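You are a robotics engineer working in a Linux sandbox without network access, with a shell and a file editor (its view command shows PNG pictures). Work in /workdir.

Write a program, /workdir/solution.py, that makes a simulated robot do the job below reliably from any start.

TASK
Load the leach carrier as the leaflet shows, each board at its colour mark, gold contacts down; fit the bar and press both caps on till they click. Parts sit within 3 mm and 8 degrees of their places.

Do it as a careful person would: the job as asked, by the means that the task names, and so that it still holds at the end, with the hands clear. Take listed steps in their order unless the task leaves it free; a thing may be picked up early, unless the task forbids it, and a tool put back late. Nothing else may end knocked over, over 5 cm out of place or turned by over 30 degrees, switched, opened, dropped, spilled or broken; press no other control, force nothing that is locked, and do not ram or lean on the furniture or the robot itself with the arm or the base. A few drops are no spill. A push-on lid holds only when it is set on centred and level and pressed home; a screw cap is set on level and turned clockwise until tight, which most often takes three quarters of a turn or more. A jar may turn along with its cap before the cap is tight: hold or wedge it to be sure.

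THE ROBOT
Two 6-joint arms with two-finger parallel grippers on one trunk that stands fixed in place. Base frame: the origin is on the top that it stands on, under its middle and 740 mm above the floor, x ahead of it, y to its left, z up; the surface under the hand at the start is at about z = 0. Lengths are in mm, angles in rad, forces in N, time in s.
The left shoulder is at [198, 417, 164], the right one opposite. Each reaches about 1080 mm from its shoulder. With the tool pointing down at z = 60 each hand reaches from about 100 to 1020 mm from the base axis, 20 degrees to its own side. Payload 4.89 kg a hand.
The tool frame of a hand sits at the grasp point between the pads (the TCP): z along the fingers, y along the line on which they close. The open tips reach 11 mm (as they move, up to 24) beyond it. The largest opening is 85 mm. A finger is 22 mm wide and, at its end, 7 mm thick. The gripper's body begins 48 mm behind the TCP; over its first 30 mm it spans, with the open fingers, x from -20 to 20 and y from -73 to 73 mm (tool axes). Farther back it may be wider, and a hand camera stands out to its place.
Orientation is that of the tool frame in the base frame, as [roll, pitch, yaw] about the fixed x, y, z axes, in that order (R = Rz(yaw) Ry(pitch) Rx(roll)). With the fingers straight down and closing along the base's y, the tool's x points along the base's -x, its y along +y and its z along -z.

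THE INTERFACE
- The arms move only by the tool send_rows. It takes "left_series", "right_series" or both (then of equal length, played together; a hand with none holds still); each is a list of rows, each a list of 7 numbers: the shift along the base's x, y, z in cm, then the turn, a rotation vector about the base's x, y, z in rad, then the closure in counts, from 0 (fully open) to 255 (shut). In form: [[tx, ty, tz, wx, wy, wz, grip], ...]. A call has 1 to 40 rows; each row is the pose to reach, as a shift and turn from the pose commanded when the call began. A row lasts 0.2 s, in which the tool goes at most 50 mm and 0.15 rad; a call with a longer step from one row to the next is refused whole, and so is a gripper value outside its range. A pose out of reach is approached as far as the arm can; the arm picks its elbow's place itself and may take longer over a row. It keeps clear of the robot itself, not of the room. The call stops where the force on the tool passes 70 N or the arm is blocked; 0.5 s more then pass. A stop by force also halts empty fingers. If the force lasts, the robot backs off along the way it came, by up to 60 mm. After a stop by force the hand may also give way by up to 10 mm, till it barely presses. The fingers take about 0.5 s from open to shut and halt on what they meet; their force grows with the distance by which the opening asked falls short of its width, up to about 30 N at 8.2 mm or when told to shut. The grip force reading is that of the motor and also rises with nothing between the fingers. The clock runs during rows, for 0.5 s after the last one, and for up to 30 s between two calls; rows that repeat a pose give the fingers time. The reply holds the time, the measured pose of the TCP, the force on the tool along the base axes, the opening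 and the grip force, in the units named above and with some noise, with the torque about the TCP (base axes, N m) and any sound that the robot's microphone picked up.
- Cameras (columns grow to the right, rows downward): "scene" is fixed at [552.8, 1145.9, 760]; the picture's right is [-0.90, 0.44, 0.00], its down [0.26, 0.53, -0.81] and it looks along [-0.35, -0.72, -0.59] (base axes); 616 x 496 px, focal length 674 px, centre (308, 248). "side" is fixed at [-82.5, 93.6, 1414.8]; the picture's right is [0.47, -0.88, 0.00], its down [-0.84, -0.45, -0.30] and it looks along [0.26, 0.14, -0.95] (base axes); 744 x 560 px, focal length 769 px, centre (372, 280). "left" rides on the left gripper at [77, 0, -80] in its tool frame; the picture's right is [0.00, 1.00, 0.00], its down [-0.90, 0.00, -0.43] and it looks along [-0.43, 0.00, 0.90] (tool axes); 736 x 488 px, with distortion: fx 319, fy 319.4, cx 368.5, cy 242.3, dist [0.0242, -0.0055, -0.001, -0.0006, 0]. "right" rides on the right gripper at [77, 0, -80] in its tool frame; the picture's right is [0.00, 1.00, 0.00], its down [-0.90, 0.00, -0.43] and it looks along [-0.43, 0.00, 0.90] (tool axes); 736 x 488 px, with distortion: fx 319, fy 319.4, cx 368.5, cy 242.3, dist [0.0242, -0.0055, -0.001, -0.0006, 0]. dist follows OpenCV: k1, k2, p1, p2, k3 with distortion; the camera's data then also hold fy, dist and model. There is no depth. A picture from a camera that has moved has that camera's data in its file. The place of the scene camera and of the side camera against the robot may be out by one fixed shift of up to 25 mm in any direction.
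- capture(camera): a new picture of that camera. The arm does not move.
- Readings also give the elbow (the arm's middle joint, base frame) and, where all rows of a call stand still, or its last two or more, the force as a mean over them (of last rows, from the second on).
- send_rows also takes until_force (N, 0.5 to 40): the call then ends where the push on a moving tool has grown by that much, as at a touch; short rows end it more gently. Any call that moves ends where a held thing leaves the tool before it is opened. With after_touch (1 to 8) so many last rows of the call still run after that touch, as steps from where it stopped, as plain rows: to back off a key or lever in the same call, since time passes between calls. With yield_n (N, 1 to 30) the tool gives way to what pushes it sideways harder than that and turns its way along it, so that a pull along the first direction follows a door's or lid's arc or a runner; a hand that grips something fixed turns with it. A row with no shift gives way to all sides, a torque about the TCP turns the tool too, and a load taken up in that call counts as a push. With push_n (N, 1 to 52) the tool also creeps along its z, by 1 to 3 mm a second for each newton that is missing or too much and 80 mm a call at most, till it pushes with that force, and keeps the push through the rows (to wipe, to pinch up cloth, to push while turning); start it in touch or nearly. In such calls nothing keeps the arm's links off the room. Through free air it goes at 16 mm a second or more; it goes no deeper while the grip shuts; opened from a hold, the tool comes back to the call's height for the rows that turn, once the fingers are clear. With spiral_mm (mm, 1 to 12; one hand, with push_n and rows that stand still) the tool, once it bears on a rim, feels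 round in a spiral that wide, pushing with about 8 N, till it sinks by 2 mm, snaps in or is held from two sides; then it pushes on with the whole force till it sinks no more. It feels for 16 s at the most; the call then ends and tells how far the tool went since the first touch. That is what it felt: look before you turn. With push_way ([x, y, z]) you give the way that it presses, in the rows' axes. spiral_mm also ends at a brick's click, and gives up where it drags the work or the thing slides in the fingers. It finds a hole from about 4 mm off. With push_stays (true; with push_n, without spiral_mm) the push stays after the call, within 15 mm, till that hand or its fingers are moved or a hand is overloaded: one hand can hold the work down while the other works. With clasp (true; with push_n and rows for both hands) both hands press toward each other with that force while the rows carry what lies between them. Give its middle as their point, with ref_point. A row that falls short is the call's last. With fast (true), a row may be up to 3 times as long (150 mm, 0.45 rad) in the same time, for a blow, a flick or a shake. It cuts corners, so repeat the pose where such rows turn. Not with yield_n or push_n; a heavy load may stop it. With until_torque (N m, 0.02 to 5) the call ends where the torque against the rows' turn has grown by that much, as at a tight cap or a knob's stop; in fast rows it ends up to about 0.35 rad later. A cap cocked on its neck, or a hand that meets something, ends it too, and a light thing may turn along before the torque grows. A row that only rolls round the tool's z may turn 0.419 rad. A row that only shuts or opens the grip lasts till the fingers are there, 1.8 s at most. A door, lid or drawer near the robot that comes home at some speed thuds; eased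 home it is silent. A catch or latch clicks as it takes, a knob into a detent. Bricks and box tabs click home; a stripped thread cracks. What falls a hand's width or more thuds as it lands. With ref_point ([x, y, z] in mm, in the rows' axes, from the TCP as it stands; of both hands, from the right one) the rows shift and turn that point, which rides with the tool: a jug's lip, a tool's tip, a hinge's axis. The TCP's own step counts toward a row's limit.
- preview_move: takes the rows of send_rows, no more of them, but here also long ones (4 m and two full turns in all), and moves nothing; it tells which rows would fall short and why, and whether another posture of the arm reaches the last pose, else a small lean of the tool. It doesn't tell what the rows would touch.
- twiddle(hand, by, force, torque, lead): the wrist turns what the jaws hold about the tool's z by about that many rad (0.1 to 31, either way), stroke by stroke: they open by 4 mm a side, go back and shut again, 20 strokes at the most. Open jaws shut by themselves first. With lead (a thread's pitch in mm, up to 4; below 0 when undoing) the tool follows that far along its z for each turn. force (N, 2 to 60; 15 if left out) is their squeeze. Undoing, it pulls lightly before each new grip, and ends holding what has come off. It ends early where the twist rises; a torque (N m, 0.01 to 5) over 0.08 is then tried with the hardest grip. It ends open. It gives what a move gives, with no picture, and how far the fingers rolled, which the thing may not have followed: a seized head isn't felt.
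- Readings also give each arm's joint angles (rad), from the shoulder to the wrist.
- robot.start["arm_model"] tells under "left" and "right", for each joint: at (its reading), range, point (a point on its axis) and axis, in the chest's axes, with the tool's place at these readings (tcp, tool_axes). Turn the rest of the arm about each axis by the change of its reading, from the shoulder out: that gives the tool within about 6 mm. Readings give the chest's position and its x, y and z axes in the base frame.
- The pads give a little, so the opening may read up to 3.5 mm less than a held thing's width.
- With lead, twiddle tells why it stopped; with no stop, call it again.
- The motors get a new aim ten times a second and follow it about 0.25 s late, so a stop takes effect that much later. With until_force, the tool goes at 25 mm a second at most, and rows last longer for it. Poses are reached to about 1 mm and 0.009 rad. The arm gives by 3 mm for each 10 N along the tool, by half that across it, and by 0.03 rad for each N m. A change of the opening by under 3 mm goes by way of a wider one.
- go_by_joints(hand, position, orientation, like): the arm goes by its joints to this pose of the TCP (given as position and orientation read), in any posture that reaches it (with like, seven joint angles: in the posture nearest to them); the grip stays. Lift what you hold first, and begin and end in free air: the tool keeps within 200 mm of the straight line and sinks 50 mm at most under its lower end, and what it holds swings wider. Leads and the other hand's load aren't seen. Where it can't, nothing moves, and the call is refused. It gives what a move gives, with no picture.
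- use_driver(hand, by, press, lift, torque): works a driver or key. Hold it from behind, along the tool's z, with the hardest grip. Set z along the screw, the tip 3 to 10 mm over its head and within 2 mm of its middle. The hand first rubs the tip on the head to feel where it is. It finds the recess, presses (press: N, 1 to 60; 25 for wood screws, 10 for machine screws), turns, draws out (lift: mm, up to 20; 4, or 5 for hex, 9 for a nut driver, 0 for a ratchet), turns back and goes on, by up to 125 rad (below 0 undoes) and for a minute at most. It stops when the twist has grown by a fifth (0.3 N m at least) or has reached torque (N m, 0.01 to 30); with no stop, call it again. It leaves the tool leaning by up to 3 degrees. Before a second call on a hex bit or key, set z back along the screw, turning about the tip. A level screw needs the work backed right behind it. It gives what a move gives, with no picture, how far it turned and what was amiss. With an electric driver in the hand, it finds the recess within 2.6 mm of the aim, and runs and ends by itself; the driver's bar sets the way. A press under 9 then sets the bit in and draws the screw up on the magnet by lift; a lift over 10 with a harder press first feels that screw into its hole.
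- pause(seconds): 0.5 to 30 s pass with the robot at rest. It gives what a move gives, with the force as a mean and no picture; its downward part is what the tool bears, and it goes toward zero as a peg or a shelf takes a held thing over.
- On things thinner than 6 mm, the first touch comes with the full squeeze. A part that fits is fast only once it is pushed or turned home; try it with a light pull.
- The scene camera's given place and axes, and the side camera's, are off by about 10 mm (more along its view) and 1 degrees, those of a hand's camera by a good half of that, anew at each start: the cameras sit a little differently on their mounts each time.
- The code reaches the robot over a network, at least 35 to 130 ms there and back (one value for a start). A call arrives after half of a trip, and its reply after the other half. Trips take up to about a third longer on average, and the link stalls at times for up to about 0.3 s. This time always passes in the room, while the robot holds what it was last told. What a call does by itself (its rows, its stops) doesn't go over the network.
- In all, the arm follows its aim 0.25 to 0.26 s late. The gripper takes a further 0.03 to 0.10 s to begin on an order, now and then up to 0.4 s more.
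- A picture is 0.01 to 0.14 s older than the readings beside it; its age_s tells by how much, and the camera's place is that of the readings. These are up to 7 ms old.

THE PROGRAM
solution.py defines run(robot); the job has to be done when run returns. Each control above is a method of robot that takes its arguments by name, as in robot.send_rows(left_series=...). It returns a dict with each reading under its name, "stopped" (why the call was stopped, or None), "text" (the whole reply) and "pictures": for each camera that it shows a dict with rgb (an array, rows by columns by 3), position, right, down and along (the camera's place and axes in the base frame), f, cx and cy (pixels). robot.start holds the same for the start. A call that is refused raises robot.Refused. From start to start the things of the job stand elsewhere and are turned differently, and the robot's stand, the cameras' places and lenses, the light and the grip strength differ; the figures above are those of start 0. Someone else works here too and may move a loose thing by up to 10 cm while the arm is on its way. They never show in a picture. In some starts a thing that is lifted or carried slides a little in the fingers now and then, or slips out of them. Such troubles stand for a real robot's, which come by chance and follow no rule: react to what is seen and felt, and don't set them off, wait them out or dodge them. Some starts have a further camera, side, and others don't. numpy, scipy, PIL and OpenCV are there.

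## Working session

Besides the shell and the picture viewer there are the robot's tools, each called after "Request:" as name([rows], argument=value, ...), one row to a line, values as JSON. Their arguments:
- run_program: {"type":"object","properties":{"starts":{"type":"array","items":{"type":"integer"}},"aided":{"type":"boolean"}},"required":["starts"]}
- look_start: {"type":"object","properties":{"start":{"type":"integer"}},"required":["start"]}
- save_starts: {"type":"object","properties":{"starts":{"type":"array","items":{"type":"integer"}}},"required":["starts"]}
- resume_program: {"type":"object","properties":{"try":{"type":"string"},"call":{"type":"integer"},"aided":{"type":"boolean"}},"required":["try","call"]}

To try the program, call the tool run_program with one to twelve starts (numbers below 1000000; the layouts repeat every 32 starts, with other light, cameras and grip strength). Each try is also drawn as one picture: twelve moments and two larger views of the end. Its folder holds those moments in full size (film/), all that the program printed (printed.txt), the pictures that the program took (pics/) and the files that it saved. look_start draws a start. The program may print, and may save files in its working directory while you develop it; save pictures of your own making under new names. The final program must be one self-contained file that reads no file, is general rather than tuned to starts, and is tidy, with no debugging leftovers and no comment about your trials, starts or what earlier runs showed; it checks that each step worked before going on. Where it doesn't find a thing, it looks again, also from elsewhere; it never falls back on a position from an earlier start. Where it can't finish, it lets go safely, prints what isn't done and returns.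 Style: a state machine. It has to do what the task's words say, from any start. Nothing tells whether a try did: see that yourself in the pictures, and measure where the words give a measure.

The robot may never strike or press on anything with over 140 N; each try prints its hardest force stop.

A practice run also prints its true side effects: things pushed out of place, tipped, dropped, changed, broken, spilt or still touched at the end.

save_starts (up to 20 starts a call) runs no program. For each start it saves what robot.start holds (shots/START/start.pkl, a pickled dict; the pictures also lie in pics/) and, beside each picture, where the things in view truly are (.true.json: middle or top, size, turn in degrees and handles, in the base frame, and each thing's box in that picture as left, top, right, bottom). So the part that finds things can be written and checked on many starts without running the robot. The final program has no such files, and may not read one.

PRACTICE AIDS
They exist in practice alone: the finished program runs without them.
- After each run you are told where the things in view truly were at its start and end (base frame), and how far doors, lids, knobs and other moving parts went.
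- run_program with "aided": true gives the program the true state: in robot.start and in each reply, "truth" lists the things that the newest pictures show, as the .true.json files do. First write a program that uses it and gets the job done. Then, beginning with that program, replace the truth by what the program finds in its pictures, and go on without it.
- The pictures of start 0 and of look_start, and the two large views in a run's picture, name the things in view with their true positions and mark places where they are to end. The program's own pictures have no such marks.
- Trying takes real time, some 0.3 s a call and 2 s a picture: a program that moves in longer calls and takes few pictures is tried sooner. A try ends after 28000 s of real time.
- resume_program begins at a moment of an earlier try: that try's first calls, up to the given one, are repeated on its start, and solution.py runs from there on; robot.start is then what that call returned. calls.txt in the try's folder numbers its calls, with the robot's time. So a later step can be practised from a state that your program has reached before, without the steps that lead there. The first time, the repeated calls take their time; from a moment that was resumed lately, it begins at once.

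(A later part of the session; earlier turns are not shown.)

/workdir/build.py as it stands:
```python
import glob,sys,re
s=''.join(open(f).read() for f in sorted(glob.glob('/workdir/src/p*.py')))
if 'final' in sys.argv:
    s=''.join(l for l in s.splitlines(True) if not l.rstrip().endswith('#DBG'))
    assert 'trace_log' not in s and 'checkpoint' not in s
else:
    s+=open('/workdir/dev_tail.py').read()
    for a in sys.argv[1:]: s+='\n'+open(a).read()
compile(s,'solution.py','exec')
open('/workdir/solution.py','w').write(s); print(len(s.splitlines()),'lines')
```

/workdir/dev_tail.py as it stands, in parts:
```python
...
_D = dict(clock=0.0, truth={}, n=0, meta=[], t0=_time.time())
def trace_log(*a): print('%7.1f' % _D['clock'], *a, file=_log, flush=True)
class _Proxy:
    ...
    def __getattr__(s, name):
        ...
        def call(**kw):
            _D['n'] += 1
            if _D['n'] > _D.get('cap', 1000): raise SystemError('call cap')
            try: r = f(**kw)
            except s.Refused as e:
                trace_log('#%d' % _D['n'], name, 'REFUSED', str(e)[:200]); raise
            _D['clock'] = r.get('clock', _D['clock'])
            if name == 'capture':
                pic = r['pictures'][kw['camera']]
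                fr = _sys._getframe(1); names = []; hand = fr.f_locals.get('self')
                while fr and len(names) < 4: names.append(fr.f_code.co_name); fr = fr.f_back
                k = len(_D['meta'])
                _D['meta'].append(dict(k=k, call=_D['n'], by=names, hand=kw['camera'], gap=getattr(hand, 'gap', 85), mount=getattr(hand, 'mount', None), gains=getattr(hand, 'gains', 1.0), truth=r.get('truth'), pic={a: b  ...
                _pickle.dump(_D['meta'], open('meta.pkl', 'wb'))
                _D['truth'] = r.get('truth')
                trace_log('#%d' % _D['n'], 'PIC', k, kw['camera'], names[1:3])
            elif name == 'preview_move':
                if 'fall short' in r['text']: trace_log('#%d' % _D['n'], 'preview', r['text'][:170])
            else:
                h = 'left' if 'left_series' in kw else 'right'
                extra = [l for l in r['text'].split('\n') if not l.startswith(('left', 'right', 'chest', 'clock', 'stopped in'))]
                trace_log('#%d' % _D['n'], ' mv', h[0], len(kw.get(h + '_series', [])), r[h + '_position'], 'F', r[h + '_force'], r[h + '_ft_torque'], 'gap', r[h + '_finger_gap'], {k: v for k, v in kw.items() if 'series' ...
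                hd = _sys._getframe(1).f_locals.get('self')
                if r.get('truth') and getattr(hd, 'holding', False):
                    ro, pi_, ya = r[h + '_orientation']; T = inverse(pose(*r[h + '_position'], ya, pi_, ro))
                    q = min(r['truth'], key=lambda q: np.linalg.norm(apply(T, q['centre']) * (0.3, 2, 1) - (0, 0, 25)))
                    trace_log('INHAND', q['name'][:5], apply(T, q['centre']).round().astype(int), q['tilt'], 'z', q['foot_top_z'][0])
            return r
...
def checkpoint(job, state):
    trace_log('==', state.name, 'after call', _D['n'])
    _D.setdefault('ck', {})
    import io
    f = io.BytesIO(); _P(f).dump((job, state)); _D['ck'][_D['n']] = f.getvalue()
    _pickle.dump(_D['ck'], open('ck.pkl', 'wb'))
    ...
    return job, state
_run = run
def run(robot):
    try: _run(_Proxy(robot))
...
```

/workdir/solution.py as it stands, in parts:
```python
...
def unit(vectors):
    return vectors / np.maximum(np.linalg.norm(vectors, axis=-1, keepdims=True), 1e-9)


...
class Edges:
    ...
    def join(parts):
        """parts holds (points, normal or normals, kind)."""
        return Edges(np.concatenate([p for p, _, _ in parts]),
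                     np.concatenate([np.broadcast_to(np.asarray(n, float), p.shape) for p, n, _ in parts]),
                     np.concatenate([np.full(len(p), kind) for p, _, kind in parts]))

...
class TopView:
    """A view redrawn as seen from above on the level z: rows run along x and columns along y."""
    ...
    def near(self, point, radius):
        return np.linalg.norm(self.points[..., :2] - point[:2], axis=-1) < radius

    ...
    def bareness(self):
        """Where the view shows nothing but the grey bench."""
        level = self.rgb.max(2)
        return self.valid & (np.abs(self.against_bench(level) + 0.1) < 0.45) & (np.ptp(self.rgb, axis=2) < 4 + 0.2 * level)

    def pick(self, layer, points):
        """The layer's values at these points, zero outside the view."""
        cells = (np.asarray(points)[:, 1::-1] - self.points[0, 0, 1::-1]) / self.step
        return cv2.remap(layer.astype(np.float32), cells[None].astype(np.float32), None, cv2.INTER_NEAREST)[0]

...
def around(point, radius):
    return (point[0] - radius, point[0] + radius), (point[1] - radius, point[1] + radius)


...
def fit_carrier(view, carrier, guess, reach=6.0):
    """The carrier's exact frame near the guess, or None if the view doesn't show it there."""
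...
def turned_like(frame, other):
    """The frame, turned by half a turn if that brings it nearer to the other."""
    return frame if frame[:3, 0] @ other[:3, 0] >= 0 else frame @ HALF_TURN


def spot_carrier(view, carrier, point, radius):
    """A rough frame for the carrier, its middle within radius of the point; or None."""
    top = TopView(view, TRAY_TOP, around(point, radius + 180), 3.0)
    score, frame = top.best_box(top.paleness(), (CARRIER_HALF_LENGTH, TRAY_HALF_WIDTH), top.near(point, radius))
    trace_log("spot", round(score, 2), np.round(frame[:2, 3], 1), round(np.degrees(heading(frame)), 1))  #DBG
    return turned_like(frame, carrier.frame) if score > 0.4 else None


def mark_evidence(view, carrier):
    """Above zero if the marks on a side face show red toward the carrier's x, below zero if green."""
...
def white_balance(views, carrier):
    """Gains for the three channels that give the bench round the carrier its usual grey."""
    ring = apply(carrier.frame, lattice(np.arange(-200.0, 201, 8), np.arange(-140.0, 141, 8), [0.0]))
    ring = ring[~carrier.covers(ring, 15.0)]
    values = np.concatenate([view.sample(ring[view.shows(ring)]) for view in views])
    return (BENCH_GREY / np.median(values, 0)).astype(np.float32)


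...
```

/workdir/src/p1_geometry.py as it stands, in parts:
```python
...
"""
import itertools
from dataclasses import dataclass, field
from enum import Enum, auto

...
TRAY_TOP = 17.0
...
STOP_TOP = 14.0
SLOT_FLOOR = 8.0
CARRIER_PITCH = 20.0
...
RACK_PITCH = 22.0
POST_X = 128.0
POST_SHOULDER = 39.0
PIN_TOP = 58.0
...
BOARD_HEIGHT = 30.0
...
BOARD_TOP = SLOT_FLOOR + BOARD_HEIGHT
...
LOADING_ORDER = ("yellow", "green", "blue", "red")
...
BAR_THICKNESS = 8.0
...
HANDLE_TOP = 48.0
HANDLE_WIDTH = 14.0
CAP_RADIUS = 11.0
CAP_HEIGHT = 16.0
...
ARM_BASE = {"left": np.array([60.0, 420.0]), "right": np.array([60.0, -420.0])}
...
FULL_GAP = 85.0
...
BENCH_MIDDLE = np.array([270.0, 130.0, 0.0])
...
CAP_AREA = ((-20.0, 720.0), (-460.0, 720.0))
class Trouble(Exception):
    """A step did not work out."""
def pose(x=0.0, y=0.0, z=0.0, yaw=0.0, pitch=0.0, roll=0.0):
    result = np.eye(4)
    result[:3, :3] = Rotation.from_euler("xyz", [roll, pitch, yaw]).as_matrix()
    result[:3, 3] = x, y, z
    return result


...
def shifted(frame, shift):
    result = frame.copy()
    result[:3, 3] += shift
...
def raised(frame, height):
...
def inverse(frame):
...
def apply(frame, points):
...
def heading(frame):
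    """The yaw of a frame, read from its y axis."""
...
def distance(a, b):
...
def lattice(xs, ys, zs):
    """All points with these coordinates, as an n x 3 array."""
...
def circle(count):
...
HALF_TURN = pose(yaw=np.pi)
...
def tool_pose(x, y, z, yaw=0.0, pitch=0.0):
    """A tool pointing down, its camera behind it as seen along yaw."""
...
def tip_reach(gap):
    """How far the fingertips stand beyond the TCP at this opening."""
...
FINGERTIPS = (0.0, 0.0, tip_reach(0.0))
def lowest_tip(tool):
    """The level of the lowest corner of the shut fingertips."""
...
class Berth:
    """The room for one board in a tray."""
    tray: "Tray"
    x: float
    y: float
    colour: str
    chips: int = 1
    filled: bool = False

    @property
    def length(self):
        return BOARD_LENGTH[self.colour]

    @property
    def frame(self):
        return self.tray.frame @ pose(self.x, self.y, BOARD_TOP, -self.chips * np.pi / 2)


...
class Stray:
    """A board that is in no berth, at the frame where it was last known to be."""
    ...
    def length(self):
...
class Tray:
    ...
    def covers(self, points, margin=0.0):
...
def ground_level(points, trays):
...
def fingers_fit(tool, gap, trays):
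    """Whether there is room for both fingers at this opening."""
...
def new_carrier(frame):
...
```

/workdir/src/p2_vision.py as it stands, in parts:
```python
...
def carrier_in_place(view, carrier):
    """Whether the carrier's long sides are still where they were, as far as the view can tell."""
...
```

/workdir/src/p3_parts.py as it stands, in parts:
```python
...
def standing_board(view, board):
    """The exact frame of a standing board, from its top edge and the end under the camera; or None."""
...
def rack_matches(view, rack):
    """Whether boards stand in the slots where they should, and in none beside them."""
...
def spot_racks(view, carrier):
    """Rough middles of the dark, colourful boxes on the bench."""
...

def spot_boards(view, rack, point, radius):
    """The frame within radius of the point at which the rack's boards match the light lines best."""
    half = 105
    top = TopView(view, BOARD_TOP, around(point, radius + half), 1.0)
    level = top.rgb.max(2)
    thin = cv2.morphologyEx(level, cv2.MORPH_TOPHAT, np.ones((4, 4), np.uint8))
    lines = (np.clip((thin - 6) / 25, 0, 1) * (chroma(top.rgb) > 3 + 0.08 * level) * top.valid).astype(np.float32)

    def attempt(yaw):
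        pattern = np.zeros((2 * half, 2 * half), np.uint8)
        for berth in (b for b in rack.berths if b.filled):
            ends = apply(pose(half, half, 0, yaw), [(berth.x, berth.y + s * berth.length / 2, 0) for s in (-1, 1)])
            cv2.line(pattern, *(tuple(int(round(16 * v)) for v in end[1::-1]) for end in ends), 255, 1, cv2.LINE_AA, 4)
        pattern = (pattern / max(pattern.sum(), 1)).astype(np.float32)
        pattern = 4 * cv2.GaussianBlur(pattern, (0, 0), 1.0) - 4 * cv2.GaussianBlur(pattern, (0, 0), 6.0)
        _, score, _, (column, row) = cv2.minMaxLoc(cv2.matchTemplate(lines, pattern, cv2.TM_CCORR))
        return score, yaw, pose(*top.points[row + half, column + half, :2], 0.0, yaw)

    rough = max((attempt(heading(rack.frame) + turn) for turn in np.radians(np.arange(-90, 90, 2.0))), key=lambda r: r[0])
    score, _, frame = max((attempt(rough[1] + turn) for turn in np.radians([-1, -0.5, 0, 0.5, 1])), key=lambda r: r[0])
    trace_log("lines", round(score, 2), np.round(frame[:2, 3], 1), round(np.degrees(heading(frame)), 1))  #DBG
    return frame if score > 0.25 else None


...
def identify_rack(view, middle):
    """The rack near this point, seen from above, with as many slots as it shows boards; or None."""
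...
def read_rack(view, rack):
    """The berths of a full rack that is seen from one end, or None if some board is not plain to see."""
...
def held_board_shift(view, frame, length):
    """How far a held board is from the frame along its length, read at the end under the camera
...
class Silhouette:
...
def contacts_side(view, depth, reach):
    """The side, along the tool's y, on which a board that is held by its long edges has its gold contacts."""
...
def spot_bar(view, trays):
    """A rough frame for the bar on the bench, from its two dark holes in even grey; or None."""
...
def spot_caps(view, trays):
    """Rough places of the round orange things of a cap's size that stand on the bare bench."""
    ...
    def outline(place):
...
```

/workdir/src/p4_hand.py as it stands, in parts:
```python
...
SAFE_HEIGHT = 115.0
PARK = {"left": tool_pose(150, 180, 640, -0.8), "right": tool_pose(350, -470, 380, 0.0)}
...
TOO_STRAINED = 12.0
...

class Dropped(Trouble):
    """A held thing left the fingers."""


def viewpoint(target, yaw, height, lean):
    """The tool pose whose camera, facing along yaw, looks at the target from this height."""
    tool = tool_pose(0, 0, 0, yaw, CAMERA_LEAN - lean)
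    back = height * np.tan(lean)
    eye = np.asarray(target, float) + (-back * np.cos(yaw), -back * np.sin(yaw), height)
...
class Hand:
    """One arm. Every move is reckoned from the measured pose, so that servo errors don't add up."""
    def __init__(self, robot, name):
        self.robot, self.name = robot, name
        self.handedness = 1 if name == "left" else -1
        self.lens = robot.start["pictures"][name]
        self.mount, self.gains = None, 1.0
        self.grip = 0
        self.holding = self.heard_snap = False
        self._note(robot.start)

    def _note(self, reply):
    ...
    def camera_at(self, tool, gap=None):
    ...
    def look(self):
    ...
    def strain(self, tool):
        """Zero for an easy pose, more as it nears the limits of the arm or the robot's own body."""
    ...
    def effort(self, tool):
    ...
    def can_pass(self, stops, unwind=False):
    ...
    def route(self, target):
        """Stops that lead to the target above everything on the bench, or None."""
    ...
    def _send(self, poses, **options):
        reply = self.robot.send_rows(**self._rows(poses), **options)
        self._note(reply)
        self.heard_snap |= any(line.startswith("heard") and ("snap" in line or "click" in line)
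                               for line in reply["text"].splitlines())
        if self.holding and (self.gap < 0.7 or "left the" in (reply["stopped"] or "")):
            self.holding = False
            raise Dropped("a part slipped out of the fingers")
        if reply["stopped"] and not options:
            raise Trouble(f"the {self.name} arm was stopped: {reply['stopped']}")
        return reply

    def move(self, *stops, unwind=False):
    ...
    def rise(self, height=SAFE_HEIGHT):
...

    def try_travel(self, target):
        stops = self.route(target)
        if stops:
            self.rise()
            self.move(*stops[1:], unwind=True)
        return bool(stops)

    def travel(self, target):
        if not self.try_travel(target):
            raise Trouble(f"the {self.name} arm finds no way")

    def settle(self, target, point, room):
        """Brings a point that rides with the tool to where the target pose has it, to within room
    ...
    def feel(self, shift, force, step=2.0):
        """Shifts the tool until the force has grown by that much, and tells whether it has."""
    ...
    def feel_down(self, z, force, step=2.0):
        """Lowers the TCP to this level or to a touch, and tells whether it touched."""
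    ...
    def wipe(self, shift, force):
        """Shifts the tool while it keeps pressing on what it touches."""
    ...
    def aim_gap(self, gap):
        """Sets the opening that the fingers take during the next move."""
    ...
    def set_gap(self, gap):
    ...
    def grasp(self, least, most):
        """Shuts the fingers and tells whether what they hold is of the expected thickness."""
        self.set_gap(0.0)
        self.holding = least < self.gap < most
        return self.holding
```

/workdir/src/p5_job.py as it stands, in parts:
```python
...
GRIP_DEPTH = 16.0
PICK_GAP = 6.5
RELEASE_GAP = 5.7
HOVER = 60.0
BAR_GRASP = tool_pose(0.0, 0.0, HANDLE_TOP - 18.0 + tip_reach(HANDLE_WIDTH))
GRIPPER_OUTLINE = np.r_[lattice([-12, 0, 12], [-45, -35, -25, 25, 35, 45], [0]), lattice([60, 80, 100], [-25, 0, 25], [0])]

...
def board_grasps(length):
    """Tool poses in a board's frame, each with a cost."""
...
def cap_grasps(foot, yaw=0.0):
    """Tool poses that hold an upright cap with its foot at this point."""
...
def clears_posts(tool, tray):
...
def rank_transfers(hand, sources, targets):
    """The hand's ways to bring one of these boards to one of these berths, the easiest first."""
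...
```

```bash
cd /workdir && rm src/p5_job.py && python3 - <<'EOF'
import re
p='src/p4_hand.py'; s=open(p).read()
s=s.replace('''class Dropped(Trouble):
    """A held thing left the fingers."""

''','''class Dropped(Trouble):
    """A held thing left the fingers, the tool being at this pose."""

    def __init__(self, tool):
        super().__init__("a part slipped out of the fingers")
        self.tool = tool

''')
s=s.replace('raise Dropped("a part slipped out of the fingers")','raise Dropped(self.tool)')
s=s.replace('''        self.holding = self.heard_snap = False
''','''        self.holding = self.heard_snap = False
        self.picked_at = None
''')
s=s.replace('''    def try_travel(self, target):
        stops = self.route(target)
        if stops:
            self.rise()
            self.move(*stops[1:], unwind=True)
        return bool(stops)

    def travel(self, target):
        if not self.try_travel(target):
''','''    def try_travel(self, target, gap=None):
        """Goes to the target if there is a way, an empty hand taking this opening as it goes."""
        stops = self.route(target)
        if stops:
            self.rise()
            if gap is not None and not self.holding:
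                self.aim_gap(gap)
            self.move(*stops[1:], unwind=True)
        return bool(stops)

    def travel(self, target, gap=None):
        if not self.try_travel(target, gap):
''')
s=s.replace('''        """Shuts the fingers and tells whether what they hold is of the expected thickness."""
        self.set_gap(0.0)
        self.holding = least < self.gap < most
        return self.holding
''','''        """Shuts the fingers, and opens them again unless what they hold is of the expected thickness."""
        gap = self.gap
        self.set_gap(0.0)
        if not least < self.gap < most:
            self.set_gap(gap)
            raise Trouble("the fingers missed a part")
        self.holding, self.picked_at = True, self.tool

    def pinch(self, target, gap, approach, thickness, room=(1.0, 0.7, 2.0)):
        """Comes to the target over the last stretch given by approach, feeling its way, and grasps there."""
        self.aim_gap(gap)
        self.settle(shifted(target, -np.asarray(approach)), FINGERTIPS, room)
        way = unit(np.asarray(approach))
        if self.feel(way * (way @ (target[:3, 3] - self.tool[:3, 3])), 6.0):
            raise Trouble("the fingers met something on their way to a part")
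        self.grasp(*thickness)

    def touch(self, tool, level, force=3.0):
        """Shuts the fingers above this pose and lowers them onto what should lie at this level.
        Gives how much higher it was met, or None if nothing was."""
        touching = raised(tool, level - lowest_tip(tool))
        above = raised(touching, 13.0)
        self.move(raised(self.tool, max(0.0, level + 13.0 - lowest_tip(self.tool))), above)
        if self.grip < 255:
            self.set_gap(0.0)
        met = self.feel_down(touching[2, 3] - 4.0, force, 1.5)
        trace_log("HEIGHT", met, round(lowest_tip(self.tool) - level, 2))  #DBG
        return lowest_tip(self.tool) - level if met else None
''')
open(p,'w').write(s)

p='src/p3_parts.py'; s=open(p).read()
s=s.replace('''def spot_boards(view, rack, point, radius):
    """The frame within radius of the point at which the rack's boards match the light lines best."""
    half = 105
    top = TopView(view, BOARD_TOP, around(point, radius + half), 1.0)
''','''def spot_boards(view, rack, point, radius, others=()):
    """The frame within radius of the point at which the rack's boards match the light lines best."""
    half = 105
    top = TopView(view, BOARD_TOP, around(point, radius + half), 1.0)
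    for tray in others:
        top.valid &= ~tray.covers(top.points)
''')
open(p,'w').write(s)

p='src/p5_grasps.py'; s=open(p).read()
s=s.replace('''    """One board's way to a berth. grasp is the tool's pose as planned in the board's frame, and held
    is the board's pose as measured in the tool's frame."""
    hand: Hand
    source: Berth | Stray
    target: Berth
    grasp: np.ndarray
    gap: float = PICK_GAP
    held: np.ndarray = None
''','''    """One board's way to a berth. grasp is the tool's pose in the board's frame."""
    hand: Hand
    source: Berth | Stray
    target: Berth
    grasp: np.ndarray
''')
s=s.replace('''HANDS_APART = 42.0
''','''HANDS_APART = 42.0
FACE_PINCH = (0.8, 4.5)
''')
open(p,'w').write(s)
EOF
cat > src/p6_job.py <<'EOF'


# ---------------------------------------------------------------------------------------------
# The state machine

class State(Enum):
    SURVEY = auto()
    CALIBRATE = auto()
    READ_RACKS = auto()
    CHOOSE_BOARD = auto()
    PICK_BOARD = auto()
    INSERT_BOARD = auto()
    CHECK_BOARD = auto()
    RESEAT_BOARD = auto()
    FIND_STRAY = auto()
    PINCH_STRAY = auto()
    RIGHT_STRAY = auto()
    DRAG_STRAY = auto()
    LIFT_STRAY = auto()
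    HAND_OVER = auto()
    PICK_BAR = auto()
    FIT_BAR = auto()
    CHECK_BAR = auto()
    PICK_CAP = auto()
    FIT_CAP = auto()
    PRESS_CAP = auto()
    WITHDRAW = auto()
    GIVE_UP = auto()
    END = auto()


CARRYING = (State.INSERT_BOARD, State.HAND_OVER, State.FIT_BAR, State.FIT_CAP)
MOST_VISITS = 12


class Job:
    """What is known of the bench, and one method for each state, which gives the next state.

    Every board is either in a filled berth or among the strays; one in the fingers is a stray too.
    """

    def __init__(self, robot):
        self.hands = [Hand(robot, "left"), Hand(robot, "right")]
        self.hand = self.hands[0]
        self.carrier = new_carrier(np.eye(4))
        self.racks, self.strays = [], []
        self.bare_posts = [-POST_X, POST_X]
        self.visits = Counter()
        self.transfer = self.stray = self.post = None
        self.held = None        # the pose of the held part in the tool's frame
        self.height = None      # how far the board just let go stands above its seat
        self.ground = None      # the bench round a stray board, seen from above

    @property
    def trays(self):
        return [self.carrier, *self.racks]

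    @property
    def holder(self):
        return next((hand for hand in self.hands if hand.holding), None)

    def boards(self, colour):
        return [berth for rack in self.racks for berth in rack.berths if berth.filled and berth.colour == colour]

    def gaps(self, colour):
        return [berth for berth in self.carrier.berths if not berth.filled and berth.colour == colour]

    def undone(self):
        steps = [f"{len(self.gaps(colour))} {colour} board(s)" for colour in LOADING_ORDER if self.gaps(colour)]
        return steps + ["the bar"] * (not self.carrier.bar_fitted) + ["a cap"] * len(self.bare_posts)

    # Choosing hands and poses

    def use(self, hand):
        """Puts this hand to work and the other out of its way."""
        for other in self.hands:
            if other is not hand and not other.parked:
                other.travel(PARK[other.name])
        self.hand = hand
        return hand

    def easiest(self, tools, hands=None, cost=lambda tool: 0.0):
        """The easiest of these tool poses that a hand can reach; that hand is put to work."""
        options = [(hand.effort(tool) + cost(tool) + 1.5 * (hand is not self.hand), hand, tool)
                   for hand in hands or self.hands for tool in tools if hand.strain(tool) < TOO_STRAINED]
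        for _, hand, tool in sorted(options, key=lambda option: option[0])[:12]:
            if self.use(hand).route(tool):
                return tool
        raise Trouble("no hand reaches a part")

    def plan(self, source, targets, grasps):
        """The easiest transfer that a hand can really make; that hand is put to work."""
        rankings = [rank_transfers(hand, source, targets, grasps) for hand in self.hands]
        for ranking in sorted(filter(None, rankings), key=lambda r: r[0][0] + 1.5 * (r[0][1].hand is not self.hand)):
            hand, verdicts = self.use(ranking[0][1].hand), {}
            for cost, transfer in ranking:
                for place in (transfer.source, transfer.target):
                    key = place, transfer.grasp.tobytes()
                    if key not in verdicts and len(verdicts) < 30:
                        verdicts[key] = bool(hand.route(raised(place.frame @ transfer.grasp, -2.0)))
                    if not verdicts.get(key):
                        break
                else:
                    trace_log("PLAN", transfer.hand.name, transfer.source.colour, np.round(transfer.source.frame[:2, 3]), "->", transfer.target.x, transfer.target.y, "cost", round(cost, 1), "grasp", np.round(transfer.grasp[:3, 3]), np.round(transfer.grasp[0, 2], 2))  #DBG
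                    return transfer
        raise Trouble(f"no hand can bring a {source.colour} board to the carrier")

    # Looking about

    def views(self, poses, hands=None, most=4):
        """Pictures from the easiest of these tool poses, by the hand at work first."""
        for hand in hands or sorted(self.hands, key=lambda h: h is not self.hand):
            costs = [hand.effort(tool) + 0.15 * k for k, tool in enumerate(poses)]
            for k in np.argsort(costs)[:most]:
                if costs[k] < TOO_STRAINED and self.use(hand).try_travel(poses[k], FULL_GAP):
                    yield hand.look()

    def overviews(self):
        """Pictures of the whole bench, each from another place."""
        yield from self.views([PARK["left"]], self.hands[:1])
        for spot, yaw in (((330, 300, 0), -1.0), ((330, -60, 0), 0.8), ((300, 120, 0), 0.0)):
            yield from itertools.islice(self.views([viewpoint(spot, yaw + turn, 520, 0.2) for turn in (0, 0.5, -0.5)]), 1)

    def views_over(self, point, height, yaw=0.0):
        """Pictures from straight above a point, facing along yaw or against it if that is easy."""
        turns = np.radians([0, 180, 25, -25, 155, -155, 55, -55, 125, -125, 90, -90])
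        return self.views([viewpoint(point, yaw + turn, height, 0.1) for turn in turns], most=3)

    def views_around(self, point, yaw):
        """One picture from above a point and one from either side of the line that runs along yaw."""
        views = list(itertools.islice(self.views_over(point, 230, yaw), 1))
        for side in (1, -1):
            poses = [viewpoint(point, yaw + side * np.pi / 2 + turn, 215, 0.42) for turn in (0, 0.4, -0.4, 0.8, -0.8)]
            views += itertools.islice(self.views(poses), 1)
        return views

    def relocate(self, tray):
        """Looks for a tray round its last place, and tells whether it was found."""
        others = [other for other in self.trays if other is not tray]
        for view in self.views_over(tray.centre, 290 if tray.is_carrier else 230, heading(tray.frame) + np.pi / 2):
            if tray.is_carrier:
                rough = spot_carrier(view, tray, tray.centre, 120)
                frame = None if rough is None else fit_carrier(view, tray, rough, 8.0)
            else:
                frame = spot_boards(view, tray, tray.centre, 120, others)
            if frame is not None:
                tray.frame = frame
                return True
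        return False

    def sight_carrier(self, view):
        """Brings the carrier's frame up to date, and tells whether this view was enough for that."""
        frame = fit_carrier(view, self.carrier, self.carrier.frame)
        if frame is not None:
            self.carrier.frame = frame
        elif not self.relocate(self.carrier):
            raise Trouble("the carrier is lost from sight")
        return frame is not None

    # States: finding the carrier and the boards

    def survey(self):
        for view in self.overviews():
            frame = spot_carrier(view, self.carrier, BENCH_MIDDLE, 230)
            if frame is not None:
                self.carrier.frame = frame
                return State.CALIBRATE
        raise Trouble("the carrier is nowhere to be seen")

    def calibrate(self):
        carrier, evidence = self.carrier, 0.0
        for hand in sorted(self.hands, key=lambda h: h is not self.hand):
            views = []
            for quarter, (aside, height, lean) in enumerate(2 * [(100, 300, 0.15), (0, 175, 0.6)]):
                yaw = heading(carrier.frame) + quarter * np.pi / 2
                poses = [viewpoint(apply(carrier.frame @ pose(yaw=quarter * np.pi / 2), (0, share * aside, TRAY_TOP)),
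                                   yaw + turn, height + more, lean + leaning)
                         for share in (1, 0)
                         for more, leaning in ((0, 0), (20, 0.25), (50, -0.3)) for turn in (0, 0.3, -0.3)]
                views += itertools.islice(self.views(poses, [hand]), 1)
            result = calibrate(views, carrier)
            if result is None:
                raise Trouble(f"the {hand.name} camera could not be calibrated")
            hand.mount, carrier.frame = result
            evidence += sum(mark_evidence(view, carrier) for view in views)
            hand.gains = hand.gains * white_balance(views, carrier)
            trace_log("marks", evidence)  #DBG
        if abs(evidence) < 0.5:
            raise Trouble("the carrier's colour marks cannot be read")
        if evidence < 0:
            carrier.frame = carrier.frame @ HALF_TURN
        return State.READ_RACKS

    def read_racks(self):
        self.racks = []
        for overview in self.overviews():
            for middle in spot_racks(overview, self.carrier):
                if not any(rack.covers(middle, 20.0) for rack in self.racks):
                    self.add_rack(middle)
            if all(len(self.boards(colour)) >= len(self.gaps(colour)) for colour in LOADING_ORDER):
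                return State.CHOOSE_BOARD
        raise Trouble("not all boards were found")

    def add_rack(self, middle):
        rack = next(filter(None, (identify_rack(view, middle) for view in self.views_over(middle, 190))), None)
        if rack is None:
            return
        poses = [viewpoint(rack.centre + (0, 0, BOARD_TOP), heading(rack.frame) + turn, 200, lean)
                 for lean in (0.55, 0.7) for turn in (0, np.pi, 0.4, -0.4, np.pi + 0.4, np.pi - 0.4)]
        for view in self.views(poses):
            berths = read_rack(view, rack)
            if berths:
                rack.berths = berths
                trace_log("RACK", np.round(rack.centre, 1), round(np.degrees(heading(rack.frame)), 1), [(b.colour[0], b.chips, b.filled) for b in rack.berths])  #DBG
                self.racks.append(rack)
                return

    # States: loading the boards

    def choose_board(self):
        colour = next((colour for colour in LOADING_ORDER if self.gaps(colour)), None)
        if colour is None:
            return State.PICK_BAR
        self.stray = next((stray for stray in self.strays if stray.colour == colour), None)
        if self.stray:
            return State.FIND_STRAY
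        # The board that is farthest from the right arm has the fewest berths to choose from.
        source = max(self.boards(colour), key=lambda berth: distance(berth.frame[:3, 3], ARM_BASE["right"]))
        self.transfer = self.plan(source, self.gaps(colour), board_grasps(source.length))
        return State.PICK_BOARD

    def vacate(self, berth):
        """Counts a berth's board among the strays from now on."""
        berth.filled = False
        self.strays.append(Stray(berth.colour, berth.frame))
        return self.strays[-1]

    def fill(self, berth, stray):
        berth.filled = True
        self.strays.remove(stray)

    def pinch_faces(self, board, grasp, gap):
        """Takes the board that stands at this frame by its faces."""
        depth = -apply(grasp, FINGERTIPS)[2]
        self.hand.pinch(board @ grasp, gap, -(depth + 5.0) * board[:3, 2], FACE_PINCH, (1.5, 0.7, 2.0))
        along, _, height = apply(inverse(self.hand.tool @ inverse(grasp)), board[:3, 3])
        self.held = inverse(grasp) @ pose(along, 0.0, height)

    def pick_board(self):
        hand, source, grasp = self.hand, self.transfer.source, self.transfer.grasp
        hand.travel(raised(source.frame @ grasp, HOVER), LOOKING_GAP)
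        view = hand.look()
        board = standing_board(view, source)
        if board is None or not rack_matches(view, source.tray):
            before = source.frame
            self.relocate(source.tray)
            if distance(before[:3, 3], source.frame[:3, 3]) > 3.0 or self.visits[State.PICK_BOARD] == 1:
                return State.CHOOSE_BOARD
            if board is None:
                self.vacate(source)
                return State.CHOOSE_BOARD
            self.use(hand).travel(view.tool, LOOKING_GAP)
        self.pinch_faces(board, grasp, PICK_GAP)
        self.stray = self.vacate(source)
        hand.rise()
        return State.INSERT_BOARD

    def backdrops(self):
        """Tool poses from which the held board's end stands out against a plain strip of the carrier."""
        carrier, target = self.carrier, self.transfer.target
        taken = [berth.x for berth in carrier.berths if berth.filled]
        strips = [*(carrier.slot_xs[1:] - CARRIER_PITCH / 2), -120.0, 120.0]
        for x in sorted(strips, key=lambda x: abs(x - target.x) + 300 * any(abs(x - t) < 15 for t in taken)):
            board = shifted(target.frame, (x - target.x) * carrier.frame[:3, 0] + (0, 0, HOVER))
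            eye = apply(inverse(board), self.hand.camera_at(board @ inverse(self.held)).eye)
            yield board @ pose(y=0.4 * eye[1]) @ inverse(self.held)

    def insert_board(self):
        hand, target = self.use(self.holder), self.transfer.target
        for tool in itertools.islice((tool for tool in self.backdrops() if hand.try_travel(tool)), 3):
            view = hand.look()
            if not self.sight_carrier(view):
                return State.INSERT_BOARD
            shift = held_board_shift(view, view.tool @ self.held, target.length)
            trace_log("end shift", shift)  #DBG
            if shift is not None:
                self.held = self.held @ pose(shift)
                break
        seat = target.frame @ inverse(self.held)
        entry = (TRAY_TOP + 1.5 if target.colour == "yellow" else STOP_TOP + 2.0) - SLOT_FLOOR
        hand.travel(raised(seat, HOVER))
        if not hand.feel_down(seat[2, 3] + 14.0, 3.0, 4.0):
            hand.settle(raised(seat, entry), apply(self.held, (0, 0, -BOARD_HEIGHT)), (0.3, 0.9, 0.9))
        elif hand.tool[2, 3] > seat[2, 3] + 18.0:
            raise Trouble("something is in the way of a board")
        if not carrier_in_place(hand.look(), self.carrier) and self.visits[State.INSERT_BOARD] < 4:
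            raise Trouble("the carrier has moved")
        hand.set_gap(RELEASE_GAP)
        self.stray.frame = target.frame
        return State.CHECK_BOARD

    def board_height(self, along):
        """How far the board's top edge stands above its seat, felt that far along from the grasp."""
        target = self.transfer.target
        inward = -np.sign(target.x or 1.0) * self.carrier.frame[:3, 0]
        height = self.hand.touch(shifted(target.frame @ pose(along) @ self.transfer.grasp, 3.0 * inward), BOARD_TOP)
        if height is None or not -2.5 < height < 8.5:
            raise Trouble("a board is not in its slot")
        return height

    def check_board(self):
        self.height = self.board_height(0.0)
        if self.height > 0.9:
            return State.RESEAT_BOARD if self.visits[State.RESEAT_BOARD] < 3 else State.FIND_STRAY
        self.fill(self.transfer.target, self.stray)
        self.visits.clear()
        self.hand.rise()
        return State.CHOOSE_BOARD

    def reseat_board(self):
        """Draws a board that rests on a stop toward its lower end."""
        hand, target, grasp = self.hand, self.transfer.target, self.transfer.grasp
        along = -np.sign(grasp[0, 3] or 1.0) * min(30.0, 0.3 * target.length)
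        slope = (self.board_height(along) - self.height) / along
        hand.move(raised(hand.tool, 10.0))
        tool = target.frame @ grasp
        tool = raised(tool, BOARD_TOP + self.height - 10.0 - apply(tool, FINGERTIPS)[2])
        hand.pinch(tool, PICK_GAP, (0.0, 0.0, -20.0), FACE_PINCH)
        hand.feel(-np.sign(slope) * 8.0 * target.frame[:3, 0] + (0, 0, 0.5), 2.5, 1.0)
        hand.set_gap(RELEASE_GAP)
        return State.CHECK_BOARD

    # States: a board that has fallen

    def find_stray(self):
        stray = self.stray
        yaw = np.arctan2(stray.frame[1, 0], stray.frame[0, 0])
        places = [stray.centre, self.transfer.source.frame[:3, 3], self.transfer.target.frame[:3, 3],
                  *stray.centre + 130.0 * circle(5)]
        searched = []
        for place in (np.array([x, y, TRAY_TOP]) for x, y, _ in places):
            if all(distance(place, other) > 60 for other in searched):
                searched.append(place)
                views = self.views_around(place, yaw)
                frame = find_stray(views, stray.colour, self.trays, place, 110.0)
                if frame is not None:
                    break
        else:
            self.relocate(self.carrier)
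            raise Trouble(f"a {stray.colour} board is nowhere to be seen")
        stray.frame = turned_like(frame, stray.frame)
        if distance(stray.centre, place) > 60:
            return State.FIND_STRAY
        self.ground = TopView(views[0], 0.0, around(place, 220), 3.0)
        return self.next_for_stray()

    def next_for_stray(self):
        """The state that suits the way in which the stray board stands or lies."""
        stray, trays = self.stray, self.trays
        berth = berth_under(stray, trays)
        if berth and not berth.tray.is_carrier:
            self.fill(berth, stray)
            return State.CHOOSE_BOARD
        if berth and self.visits[State.RESEAT_BOARD] < 3 and self.visits[State.CHECK_BOARD] < 5:
            self.transfer = self.plan(berth, [berth], board_grasps(berth.length))
            self.hand.travel(raised(berth.frame @ self.transfer.grasp, HOVER), 0.0)
            return State.CHECK_BOARD
        if prop_of(stray, trays):
            return State.RIGHT_STRAY
        if stray_grasps(stray, trays)[1]:
            return State.PINCH_STRAY
        lying = lying_frame(stray, trays)
        return State.LIFT_STRAY if lying is not None and edge_grasps(lying, stray.length, trays) else State.DRAG_STRAY

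    def pinch_stray(self):
        """Takes a board that still stands, more or less."""
        stray = self.stray
        gap, grasps = stray_grasps(stray, self.trays)
        self.transfer = self.plan(stray, self.gaps(stray.colour), grasps)
        hand, grasp = self.hand, self.transfer.grasp
        hand.travel(stray.frame @ pose(z=HOVER) @ grasp, LOOKING_GAP)
        board = standing_board(hand.look(), stray)
        self.pinch_faces(stray.frame if board is None else board, grasp, gap)
        hand.rise()
        return State.INSERT_BOARD

    def right_stray(self):
        """Borrows the board on which the stray leans, pushes the stray upright with it and puts it back."""
        stray, prop = self.stray, prop_of(self.stray, self.trays)
        along, across, _ = apply(inverse(prop.frame), stray.centre)
        along = np.clip(along, 12 - prop.length / 2, prop.length / 2 - 12)
        tools = [prop.frame @ pose(along + offset, yaw=yaw) @ tool_pose(0.0, 0.0, tip_reach(0.0) - PROP_DEPTH)
                 for offset in (0.0, 30.0, -30.0) for yaw in (0.0, np.pi) if abs(along + offset) < prop.length / 2 - 11]
        tool = self.easiest([tool for tool in tools if not prop.tray.is_carrier or clears_posts(tool, prop.tray)],
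                            cost=lambda tool: distance(tool[:3, 3], stray.centre) / 10)
        hand, grasp = self.hand, inverse(prop.frame) @ tool
        hand.travel(raised(tool, HOVER), LOOKING_GAP)
        board = standing_board(hand.look(), prop)
        self.pinch_faces(prop.frame if board is None else board, grasp, 14.0)
        self.stray = self.vacate(prop)
        gripped = hand.tool
        clear = raised(gripped, TRAY_TOP + 2.0 - SLOT_FLOOR)
        hand.move(clear)
        hand.feel(np.sign(across) * (prop.tray.pitch - 2.0) * prop.frame[:3, 1] + (0, 0, 14.0), 3.0)
        hand.move(raised(clear, 14.0))
        hand.settle(clear, apply(self.held, (0, 0, -BOARD_HEIGHT)), (0.4, 0.9, 0.9))
        hand.feel_down(gripped[2, 3] + 1.0, 2.0)
        hand.set_gap(RELEASE_GAP)
        height = hand.touch(gripped, BOARD_TOP)
        if height is not None and abs(height) < (0.9 if prop.tray.is_carrier else 4.0):
            self.fill(prop, self.stray)
        hand.rise()
        return State.CHOOSE_BOARD

    def clear_share(self, points):
        """The share of these points that lies on a tray, on the stray board or on the bare bench."""
        own = np.abs(apply(inverse(self.stray.frame), points)[:, 0]) < self.stray.length / 2 + 5
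        own &= np.linalg.norm(np.cross(points - self.stray.centre, self.stray.frame[:3, 0]), axis=1) < 22
        return np.mean(own | (ground_level(points, self.trays) > 0) | (self.ground.pick(self.ground.bareness(), points) > 0))

    def drag_stray(self):
        """Draws a fallen board to where it lies flat and free, with the fingertips pressed on it."""
        stray, trays = self.stray, self.trays
        lying = lying_frame(stray, trays)
        shifts = drags(lying, stray.length, trays, self.clear_share) if lying is not None else []
        shifts = shifts[:3] + slides(stray)
        shift = shifts[(self.visits[State.DRAG_STRAY] - 1) // 2 % len(shifts)]
        tool = self.easiest(pressing_tools(stray, trays), cost=lambda tool: distance(tool[:3, 3], stray.centre) / 5)
        hand = self.hand
        hand.travel(raised(tool, HOVER), 0.0)
        trace_log("DRAG", np.round(shift))  #DBG
        if not hand.feel_down(tool[2, 3] - 12.0, 3.0, 3.0):
            raise Trouble("the fingertips missed a fallen board")
        hand.wipe(shift, 4.0)
        stray.frame = shifted(stray.frame, shift)
        hand.rise()
        return State.FIND_STRAY

    def lift_stray(self):
        """Takes a board that lies flat by its long edges."""
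        stray = self.stray
        lying = lying_frame(stray, self.trays)
        tool = self.easiest(edge_grasps(lying, stray.length, self.trays),
                            cost=lambda tool: 10 - 10 * self.clear_share(apply(tool, FINGER_PRINTS)))
        hand = self.hand
        hand.travel(raised(tool, HOVER), EDGE_GAP)
        hand.settle(raised(tool, 12.0), FINGERTIPS, (1.5, 1.0, 2.0))
        hand.feel_down(tool[2, 3] - 4.0, 2.0, 1.0)
        hand.grasp(BOARD_HEIGHT - 4, BOARD_HEIGHT + 2)
        reach, _, depth = apply(inverse(hand.tool), lying[:3, 3] + (0, 0, 1.0))
        self.held = pose(reach, 0.0, depth)
        hand.rise()
        side = contacts_side(hand.look(), depth, reach + stray.length / 2)
        x, z = np.array([np.sign(hand.tool[:3, 0] @ stray.frame[:3, 0]), 0, 0]), np.array([0, -side, 0])
        self.held[:3] = np.c_[x, np.cross(z, x), z, self.held[:3, 3] + BOARD_HEIGHT / 2 * z]
        return State.HAND_OVER

    def hand_over(self):
        """Passes a board that is held by its edges to the other hand, which takes it by its faces."""
        giver, colour = self.use(self.holder), self.stray.colour
        taker = next(hand for hand in self.hands if hand is not giver)
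        grip = inverse(self.held)
        grasps = [(cost, grasp) for cost, grasp in board_grasps(self.stray.length)
                  if cost < 1 and abs(grasp[0, 3] - grip[0, 3]) > HANDS_APART]
        options = [(giver.effort(frame @ grip) + cost, transfer) for frame in handover_frames(giver, self.held)
                   for cost, transfer in rank_transfers(taker, Stray(colour, frame), self.gaps(colour), grasps)[:2]]
        for _, transfer in sorted(options, key=lambda option: option[0])[:12]:
            board, grasp = transfer.source.frame, transfer.grasp
            if (giver.try_travel(board @ grip)
                    and taker.can_pass([board @ pose(z=HOVER) @ grasp, board @ grasp], unwind=True)):
                break
        else:
            raise Trouble("the hands cannot meet")
        trace_log("HANDOVER", giver.name, np.round(board[:3, 3]), np.round(grasp[:3, 3]), round(_, 1))  #DBG
        board, self.transfer, self.hand = giver.tool @ self.held, transfer, taker
        taker.travel(board @ pose(z=HOVER) @ grasp, LOOKING_GAP)
        taker.look()  #DBG
        try:
            self.pinch_faces(board, grasp, 16.0)
        except Trouble:
            taker.move(board @ pose(z=HOVER) @ grasp)
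            raise
        giver.set_gap(EDGE_GAP + 4)
        giver.move(giver.tool @ pose(z=-HOVER))
        taker.picked_at = giver.picked_at
        return State.INSERT_BOARD

    # States: the bar

    def bar_seats(self):
        return [self.carrier.frame @ pose(z=POST_SHOULDER, yaw=yaw) @ BAR_GRASP for yaw in (0.0, np.pi)]

    def pick_bar(self):
        bar = next((f for f in (spot_bar(view, self.trays) for view in self.overviews()) if f is not None), None)
        if bar is None:
            self.relocate(self.carrier)
            return State.CHECK_BAR
        hands = [hand for hand in self.hands if min(map(hand.strain, self.bar_seats())) < TOO_STRAINED / 2]
        tool = self.easiest([bar @ BAR_GRASP, bar @ HALF_TURN @ BAR_GRASP], hands)
        hand, bar = self.hand, tool @ inverse(BAR_GRASP)
        hand.travel(bar @ pose(-40.0, 0.0, 70.0) @ BAR_GRASP, FULL_GAP)
        bar = fit_bar(hand.look(), bar)
        if bar is None:
            raise Trouble("the bar is not where it was")
        hand.pinch(bar @ BAR_GRASP, BAR_GAP, (0.0, 0.0, -24.0), (HANDLE_WIDTH - 4, HANDLE_WIDTH + 2), (0.6, 1.0, 2.0))
        along, _, height = apply(inverse(hand.tool @ inverse(BAR_GRASP)), bar[:3, 3])
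        self.held = inverse(BAR_GRASP) @ pose(along, 0.0, height)
        hand.rise(SAFE_HEIGHT + 20)
        return State.FIT_BAR

    def lower_over_pins(self, seat, force):
        """Lowers the held part to its seat. If it stays on top of a pin, it has slid in the fingers:
        then it is tried a little to either side."""
        hand, entry = self.hand, PIN_TOP + 8.0 - (seat @ self.held)[2, 3]
        hand.move(raised(seat, entry + 12.0))
        for along in (0.0, 2.5, -2.5, 5.0, -5.0, 7.5, -7.5):
            hand.settle(raised(seat @ pose(along), entry), self.held[:3, 3], (0.4, 0.4, 1.5))
            hand.feel_down(seat[2, 3] - 2.0, force, 1.5)
            trace_log("LOWERED", along, np.round(hand.tool[:3, 3] - seat[:3, 3], 2), hand.heard_snap)  #DBG
            if hand.tool[2, 3] < seat[2, 3] + 6.5:
                return
            hand.move(raised(hand.tool, 6.0))
        raise Trouble("a part does not go over its pin")

    def fit_bar(self):
        hand = self.use(self.holder)
        bar = self.easiest(self.bar_seats(), [hand]) @ inverse(BAR_GRASP)
        hand.travel(bar @ pose(-45.0, 0.0, 55.0) @ inverse(self.held))
        if not self.sight_carrier(hand.look()):
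            return State.FIT_BAR
        seat = turned_like(self.carrier.frame @ pose(z=POST_SHOULDER), bar) @ inverse(self.held)
        hand.move(raised(seat, 55.0))
        self.lower_over_pins(seat, 5.0)
        if not carrier_in_place(hand.look(), self.carrier) and self.visits[State.FIT_BAR] < 4:
            raise Trouble("the carrier has moved")
        hand.set_gap(BAR_GAP)
        return State.CHECK_BAR

    def check_bar(self):
        tool = self.easiest(self.bar_seats())
        if distance(self.hand.tool[:3, 3], tool[:3, 3]) > 12:
            self.hand.travel(raised(tool, HOVER))
        height = self.hand.touch(tool, POST_SHOULDER + HANDLE_TOP)
        self.hand.rise(SAFE_HEIGHT + 20)
        if height is None or abs(height) > 2.0:
            raise Trouble("the bar is not on its posts")
        self.carrier.bar_fitted = True
        self.visits.clear()
        return State.PICK_CAP

    # States: the caps

    def cap_seat(self, post):
        return apply(self.carrier.frame, (post, 0.0, POST_SHOULDER + BAR_THICKNESS))

    def cap_seats(self, post):
        return cap_grasps(self.cap_seat(post), heading(self.carrier.frame))

    def pick_cap(self):
        if not self.bare_posts:
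            return State.WITHDRAW
        for view in self.overviews():
            places = spot_caps(view, self.trays)[:len(self.bare_posts)]
            if places:
                break
        else:
            raise Trouble("no cap is to be seen")
        place = max(places, key=lambda p: distance(p, ARM_BASE["right"]))
        top = TopView(view, 0.0, CAP_AREA, 3.0)
        crowded = top.valid & ~top.bareness() & ~top.near(place, 20)
        strains = {(hand, post): min(map(hand.strain, self.cap_seats(post))) for hand in self.hands for post in self.bare_posts}
        hands = [hand for (hand, _), strain in strains.items() if strain < TOO_STRAINED / 2]
        tool = self.easiest(cap_grasps(place), list(dict.fromkeys(hands)),
                            lambda tool: 20 * top.pick(crowded, apply(tool, GRIPPER_OUTLINE)).mean())
        hand = self.hand
        self.post = min(self.bare_posts, key=lambda post: strains[hand, post])
        hand.travel(raised(tool, 70.0), 60.0)
        exact = fit_cap(hand.look(), place)
        if exact is None:
            raise Trouble("a cap is not where it was")
        hand.pinch(shifted(tool, exact - place), CAP_GAP, (0.0, 0.0, -18.0),
                   (2 * CAP_RADIUS - 4, 2 * CAP_RADIUS + 2), (0.6, 1.0, 2.0))
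        self.held = pose(*apply(inverse(hand.tool), exact) * (1, 0, 1))
        hand.rise(SAFE_HEIGHT + 20)
        return State.FIT_CAP

    def fit_cap(self):
        hand = self.use(self.holder)
        tool = self.easiest(self.cap_seats(self.post), [hand])
        hand.travel(raised(tool, 50.0))
        if not self.sight_carrier(hand.look()):
            return State.FIT_CAP
        seat = shifted(tool, self.cap_seat(self.post) - apply(tool, self.held[:3, 3]))
        hand.heard_snap = False
        self.lower_over_pins(seat, 10.0)
        if not hand.heard_snap:
            hand.feel_down(seat[2, 3] - 9.0, 18.0, 1.0)
        trace_log("CAP", np.round(hand.tool[:3, 3] - seat[:3, 3], 2), hand.heard_snap)  #DBG
        hand.set_gap(CAP_GAP)
        return State.PRESS_CAP

    def press_cap(self):
        """Feels for the cap's top, and presses on it unless the cap has clicked already."""
        hand, seat = self.hand, self.cap_seat(self.post)
        height = hand.touch(shifted(hand.tool, (seat - hand.tool[:3, 3]) * (1, 1, 0)), seat[2] + CAP_HEIGHT)
        if height is not None and height > -2.5 and not hand.heard_snap:
            hand.feel_down(hand.tool[2, 3] - 16.0, 35.0, 1.0)
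        hand.rise(SAFE_HEIGHT + 20)
        if height is None or not hand.heard_snap:
            raise Trouble("a cap has not clicked")
        self.bare_posts.remove(self.post)
        self.visits.clear()
        return State.PICK_CAP

    # States: ending, and what follows trouble

    def withdraw(self):
        self.hand.try_travel(PARK[self.hand.name], FULL_GAP)
        return State.END

    def give_up(self):
        """Sets down what is still held where it was picked up."""
        hand = self.holder
        if hand:
            self.use(hand).try_travel(raised(hand.picked_at, HOVER))
            hand.feel_down(hand.picked_at[2, 3] - 10.0, 3.0, 3.0)
            hand.set_gap(hand.gap + 6.0)
            hand.rise(SAFE_HEIGHT + 20)
        return State.WITHDRAW

    def recover(self, state, trouble):
        """The state to go on with after trouble in this one."""
        if state in (State.GIVE_UP, State.WITHDRAW):
            return State.END
        if isinstance(trouble, Dropped) and self.stray in self.strays:
            self.stray.frame = trouble.tool @ self.held
        if self.holder and state in CARRYING:
            return state
        if self.holder:
            self.holder.set_gap(self.holder.gap + 4.0)
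        if state in (State.SURVEY, State.CALIBRATE):
            return State.SURVEY
        if state is State.READ_RACKS:
            return State.READ_RACKS
        return State.PICK_CAP if self.carrier.bar_fitted else State.CHOOSE_BOARD


def run(robot):
    job, state = Job(robot), State.SURVEY
    job, state = resume(robot, job, state)  #DBG
    while state is not State.END:
        checkpoint(job, state)  #DBG
        job.visits[state] += 1
        if job.visits[state] > MOST_VISITS:
            state = State.GIVE_UP
        try:
            state = getattr(job, state.name.lower())()
        except (Trouble, robot.Refused) as trouble:
            print(f"{state.name}: {trouble}")
            trace_log("TROUBLE", state.name, repr(trouble))  #DBG
            state = job.recover(state, trouble)
    print("Not done: " + ", ".join(job.undone()) if job.undone() else "The carrier is loaded and closed.")
EOF
python3 - <<'EOF'
p='/workdir/src/p1_geometry.py'; s=open(p).read()
s=s.replace("import itertools\n","import itertools\nfrom collections import Counter\n")
s=s.replace('''    @property
    def slot_xs(self):
        pitch = CARRIER_PITCH if self.is_carrier else RACK_PITCH
        return (np.arange(self.slots) - (self.slots - 1) / 2) * pitch
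''','''    @property
    def pitch(self):
        return CARRIER_PITCH if self.is_carrier else RACK_PITCH

    @property
    def slot_xs(self):
        return (np.arange(self.slots) - (self.slots - 1) / 2) * self.pitch
''')
open(p,'w').write(s)
p='/workdir/src/p5_grasps.py'; s=open(p).read()
s=s.replace('''    offsets = (0.0, 20.0) if length < 100 else (0.0, 33.0, 48.0, -12.0)
    for yaw, offset, tilt in itertools.product((0.0, np.pi), offsets, (0.0, 0.2, -0.2, 0.35, -0.35)):
        tips = pose(yaw=yaw) @ tool_pose(-offset, 0.0, -depth, 0.0, tilt)
        yield abs(offset) / 50 + 6 * abs(tilt), tips @ pose(z=-tip_reach(0.0))
''','''    offsets = (0.0, 20.0) if length < 100 else (0.0, 33.0, 48.0, -12.0)
    return [(abs(offset) / 50 + 6 * abs(tilt),
             pose(yaw=yaw) @ tool_pose(-offset, 0.0, -depth, 0.0, tilt) @ pose(z=-tip_reach(0.0)))
            for yaw, offset, tilt in itertools.product((0.0, np.pi), offsets, (0.0, 0.2, -0.2, 0.35, -0.35))]


def stray_grasps(stray, trays):
    """An opening, and the grasps by the faces for which a stray board has room at that opening."""
    for depth, gap in ((GRIP_DEPTH, 14.0), (GRIP_DEPTH, PICK_GAP), (10.0, 14.0), (9.0, 8.0), (6.0, 8.0)):
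        grasps = [(cost, grasp) for cost, grasp in board_grasps(stray.length, depth)
                  if stray.frame[2, 2] > 0.7 and fingers_fit(stray.frame @ grasp, gap, trays)]
        if grasps:
            break
    return gap, grasps
''')
s=s.replace('''room = clear(np.r_[apply(steps[-1], outline[::7]), apply(tool, lattice([-11, 0, 11], [-38, -25, 25, 38], [0]))])''','''room = clear(np.r_[apply(steps[-1], outline[::7]), apply(tool, FINGER_PRINTS)])''')
s=s.replace('''def handover_frames(''','''def slides(stray):
    """Shifts that may bring a board that is propped up to lie flat: down its slope, or along its length."""
    along, normal = stray.frame[:3, 0] * (1, 1, 0), stray.frame[:3, 1] * np.sign(stray.frame[2, 1])
    return [25.0 * unit(normal * (1, 1, 0)), 40.0 * along, -40.0 * along]


def pressing_tools(stray, trays):
    """Tool poses with room to put the shut fingertips on a fallen board's upper face."""
    yaw = np.arctan2(stray.frame[1, 0], stray.frame[0, 0])
    spots = apply(stray.frame, lattice(stray.length * np.array([0, 0.2, -0.2]), [0.0], [-15.0, -10.0, -20.0, -5.0, -25.0]))
    tools = [tool_pose(*spot + FINGERTIPS, yaw + turn) for spot in spots for turn in (0.0, np.pi)]
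    return [tool for tool in tools if fingers_fit(raised(tool, 3.0), 0.0, trays)] or tools[:2]


def handover_frames(''')
s=s.replace('''EDGE_GAP = 40.0
''','''EDGE_GAP = 40.0
BAR_GAP = 28.0
CAP_GAP = 34.0
PROP_DEPTH = 3.5
''')
s=s.replace('''GRIPPER_OUTLINE =''','''FINGER_PRINTS = lattice([-11, 0, 11], [-38, -25, 25, 38], [0])
GRIPPER_OUTLINE =''')
open(p,'w').write(s)
p='/workdir/dev_tail.py'; s=open(p).read()
s=s.replace("_run = run\n","def resume(robot, job, state): return job, state\n_run = run\n")
s=s.replace("    trace_log('==', state.name, 'after call', _D['n'])\n","    trace_log('==', state.name, 'after call', _D['n'])\n    job.ground_, job.ground = job.ground, job.ground\n")
s=s.replace("    job.ground_, job.ground = job.ground, job.ground\n","")
s=s.replace("_D.get('cap', 1000)","_D.get('cap', 1600)")
open(p,'w').write(s)
EOF
python3 build.py && python3 build.py final && python3 -m pyflakes solution.py 2>/dev/null | head; python3 build.py
```

```text
2113 lines
2006 lines
2113 lines
```

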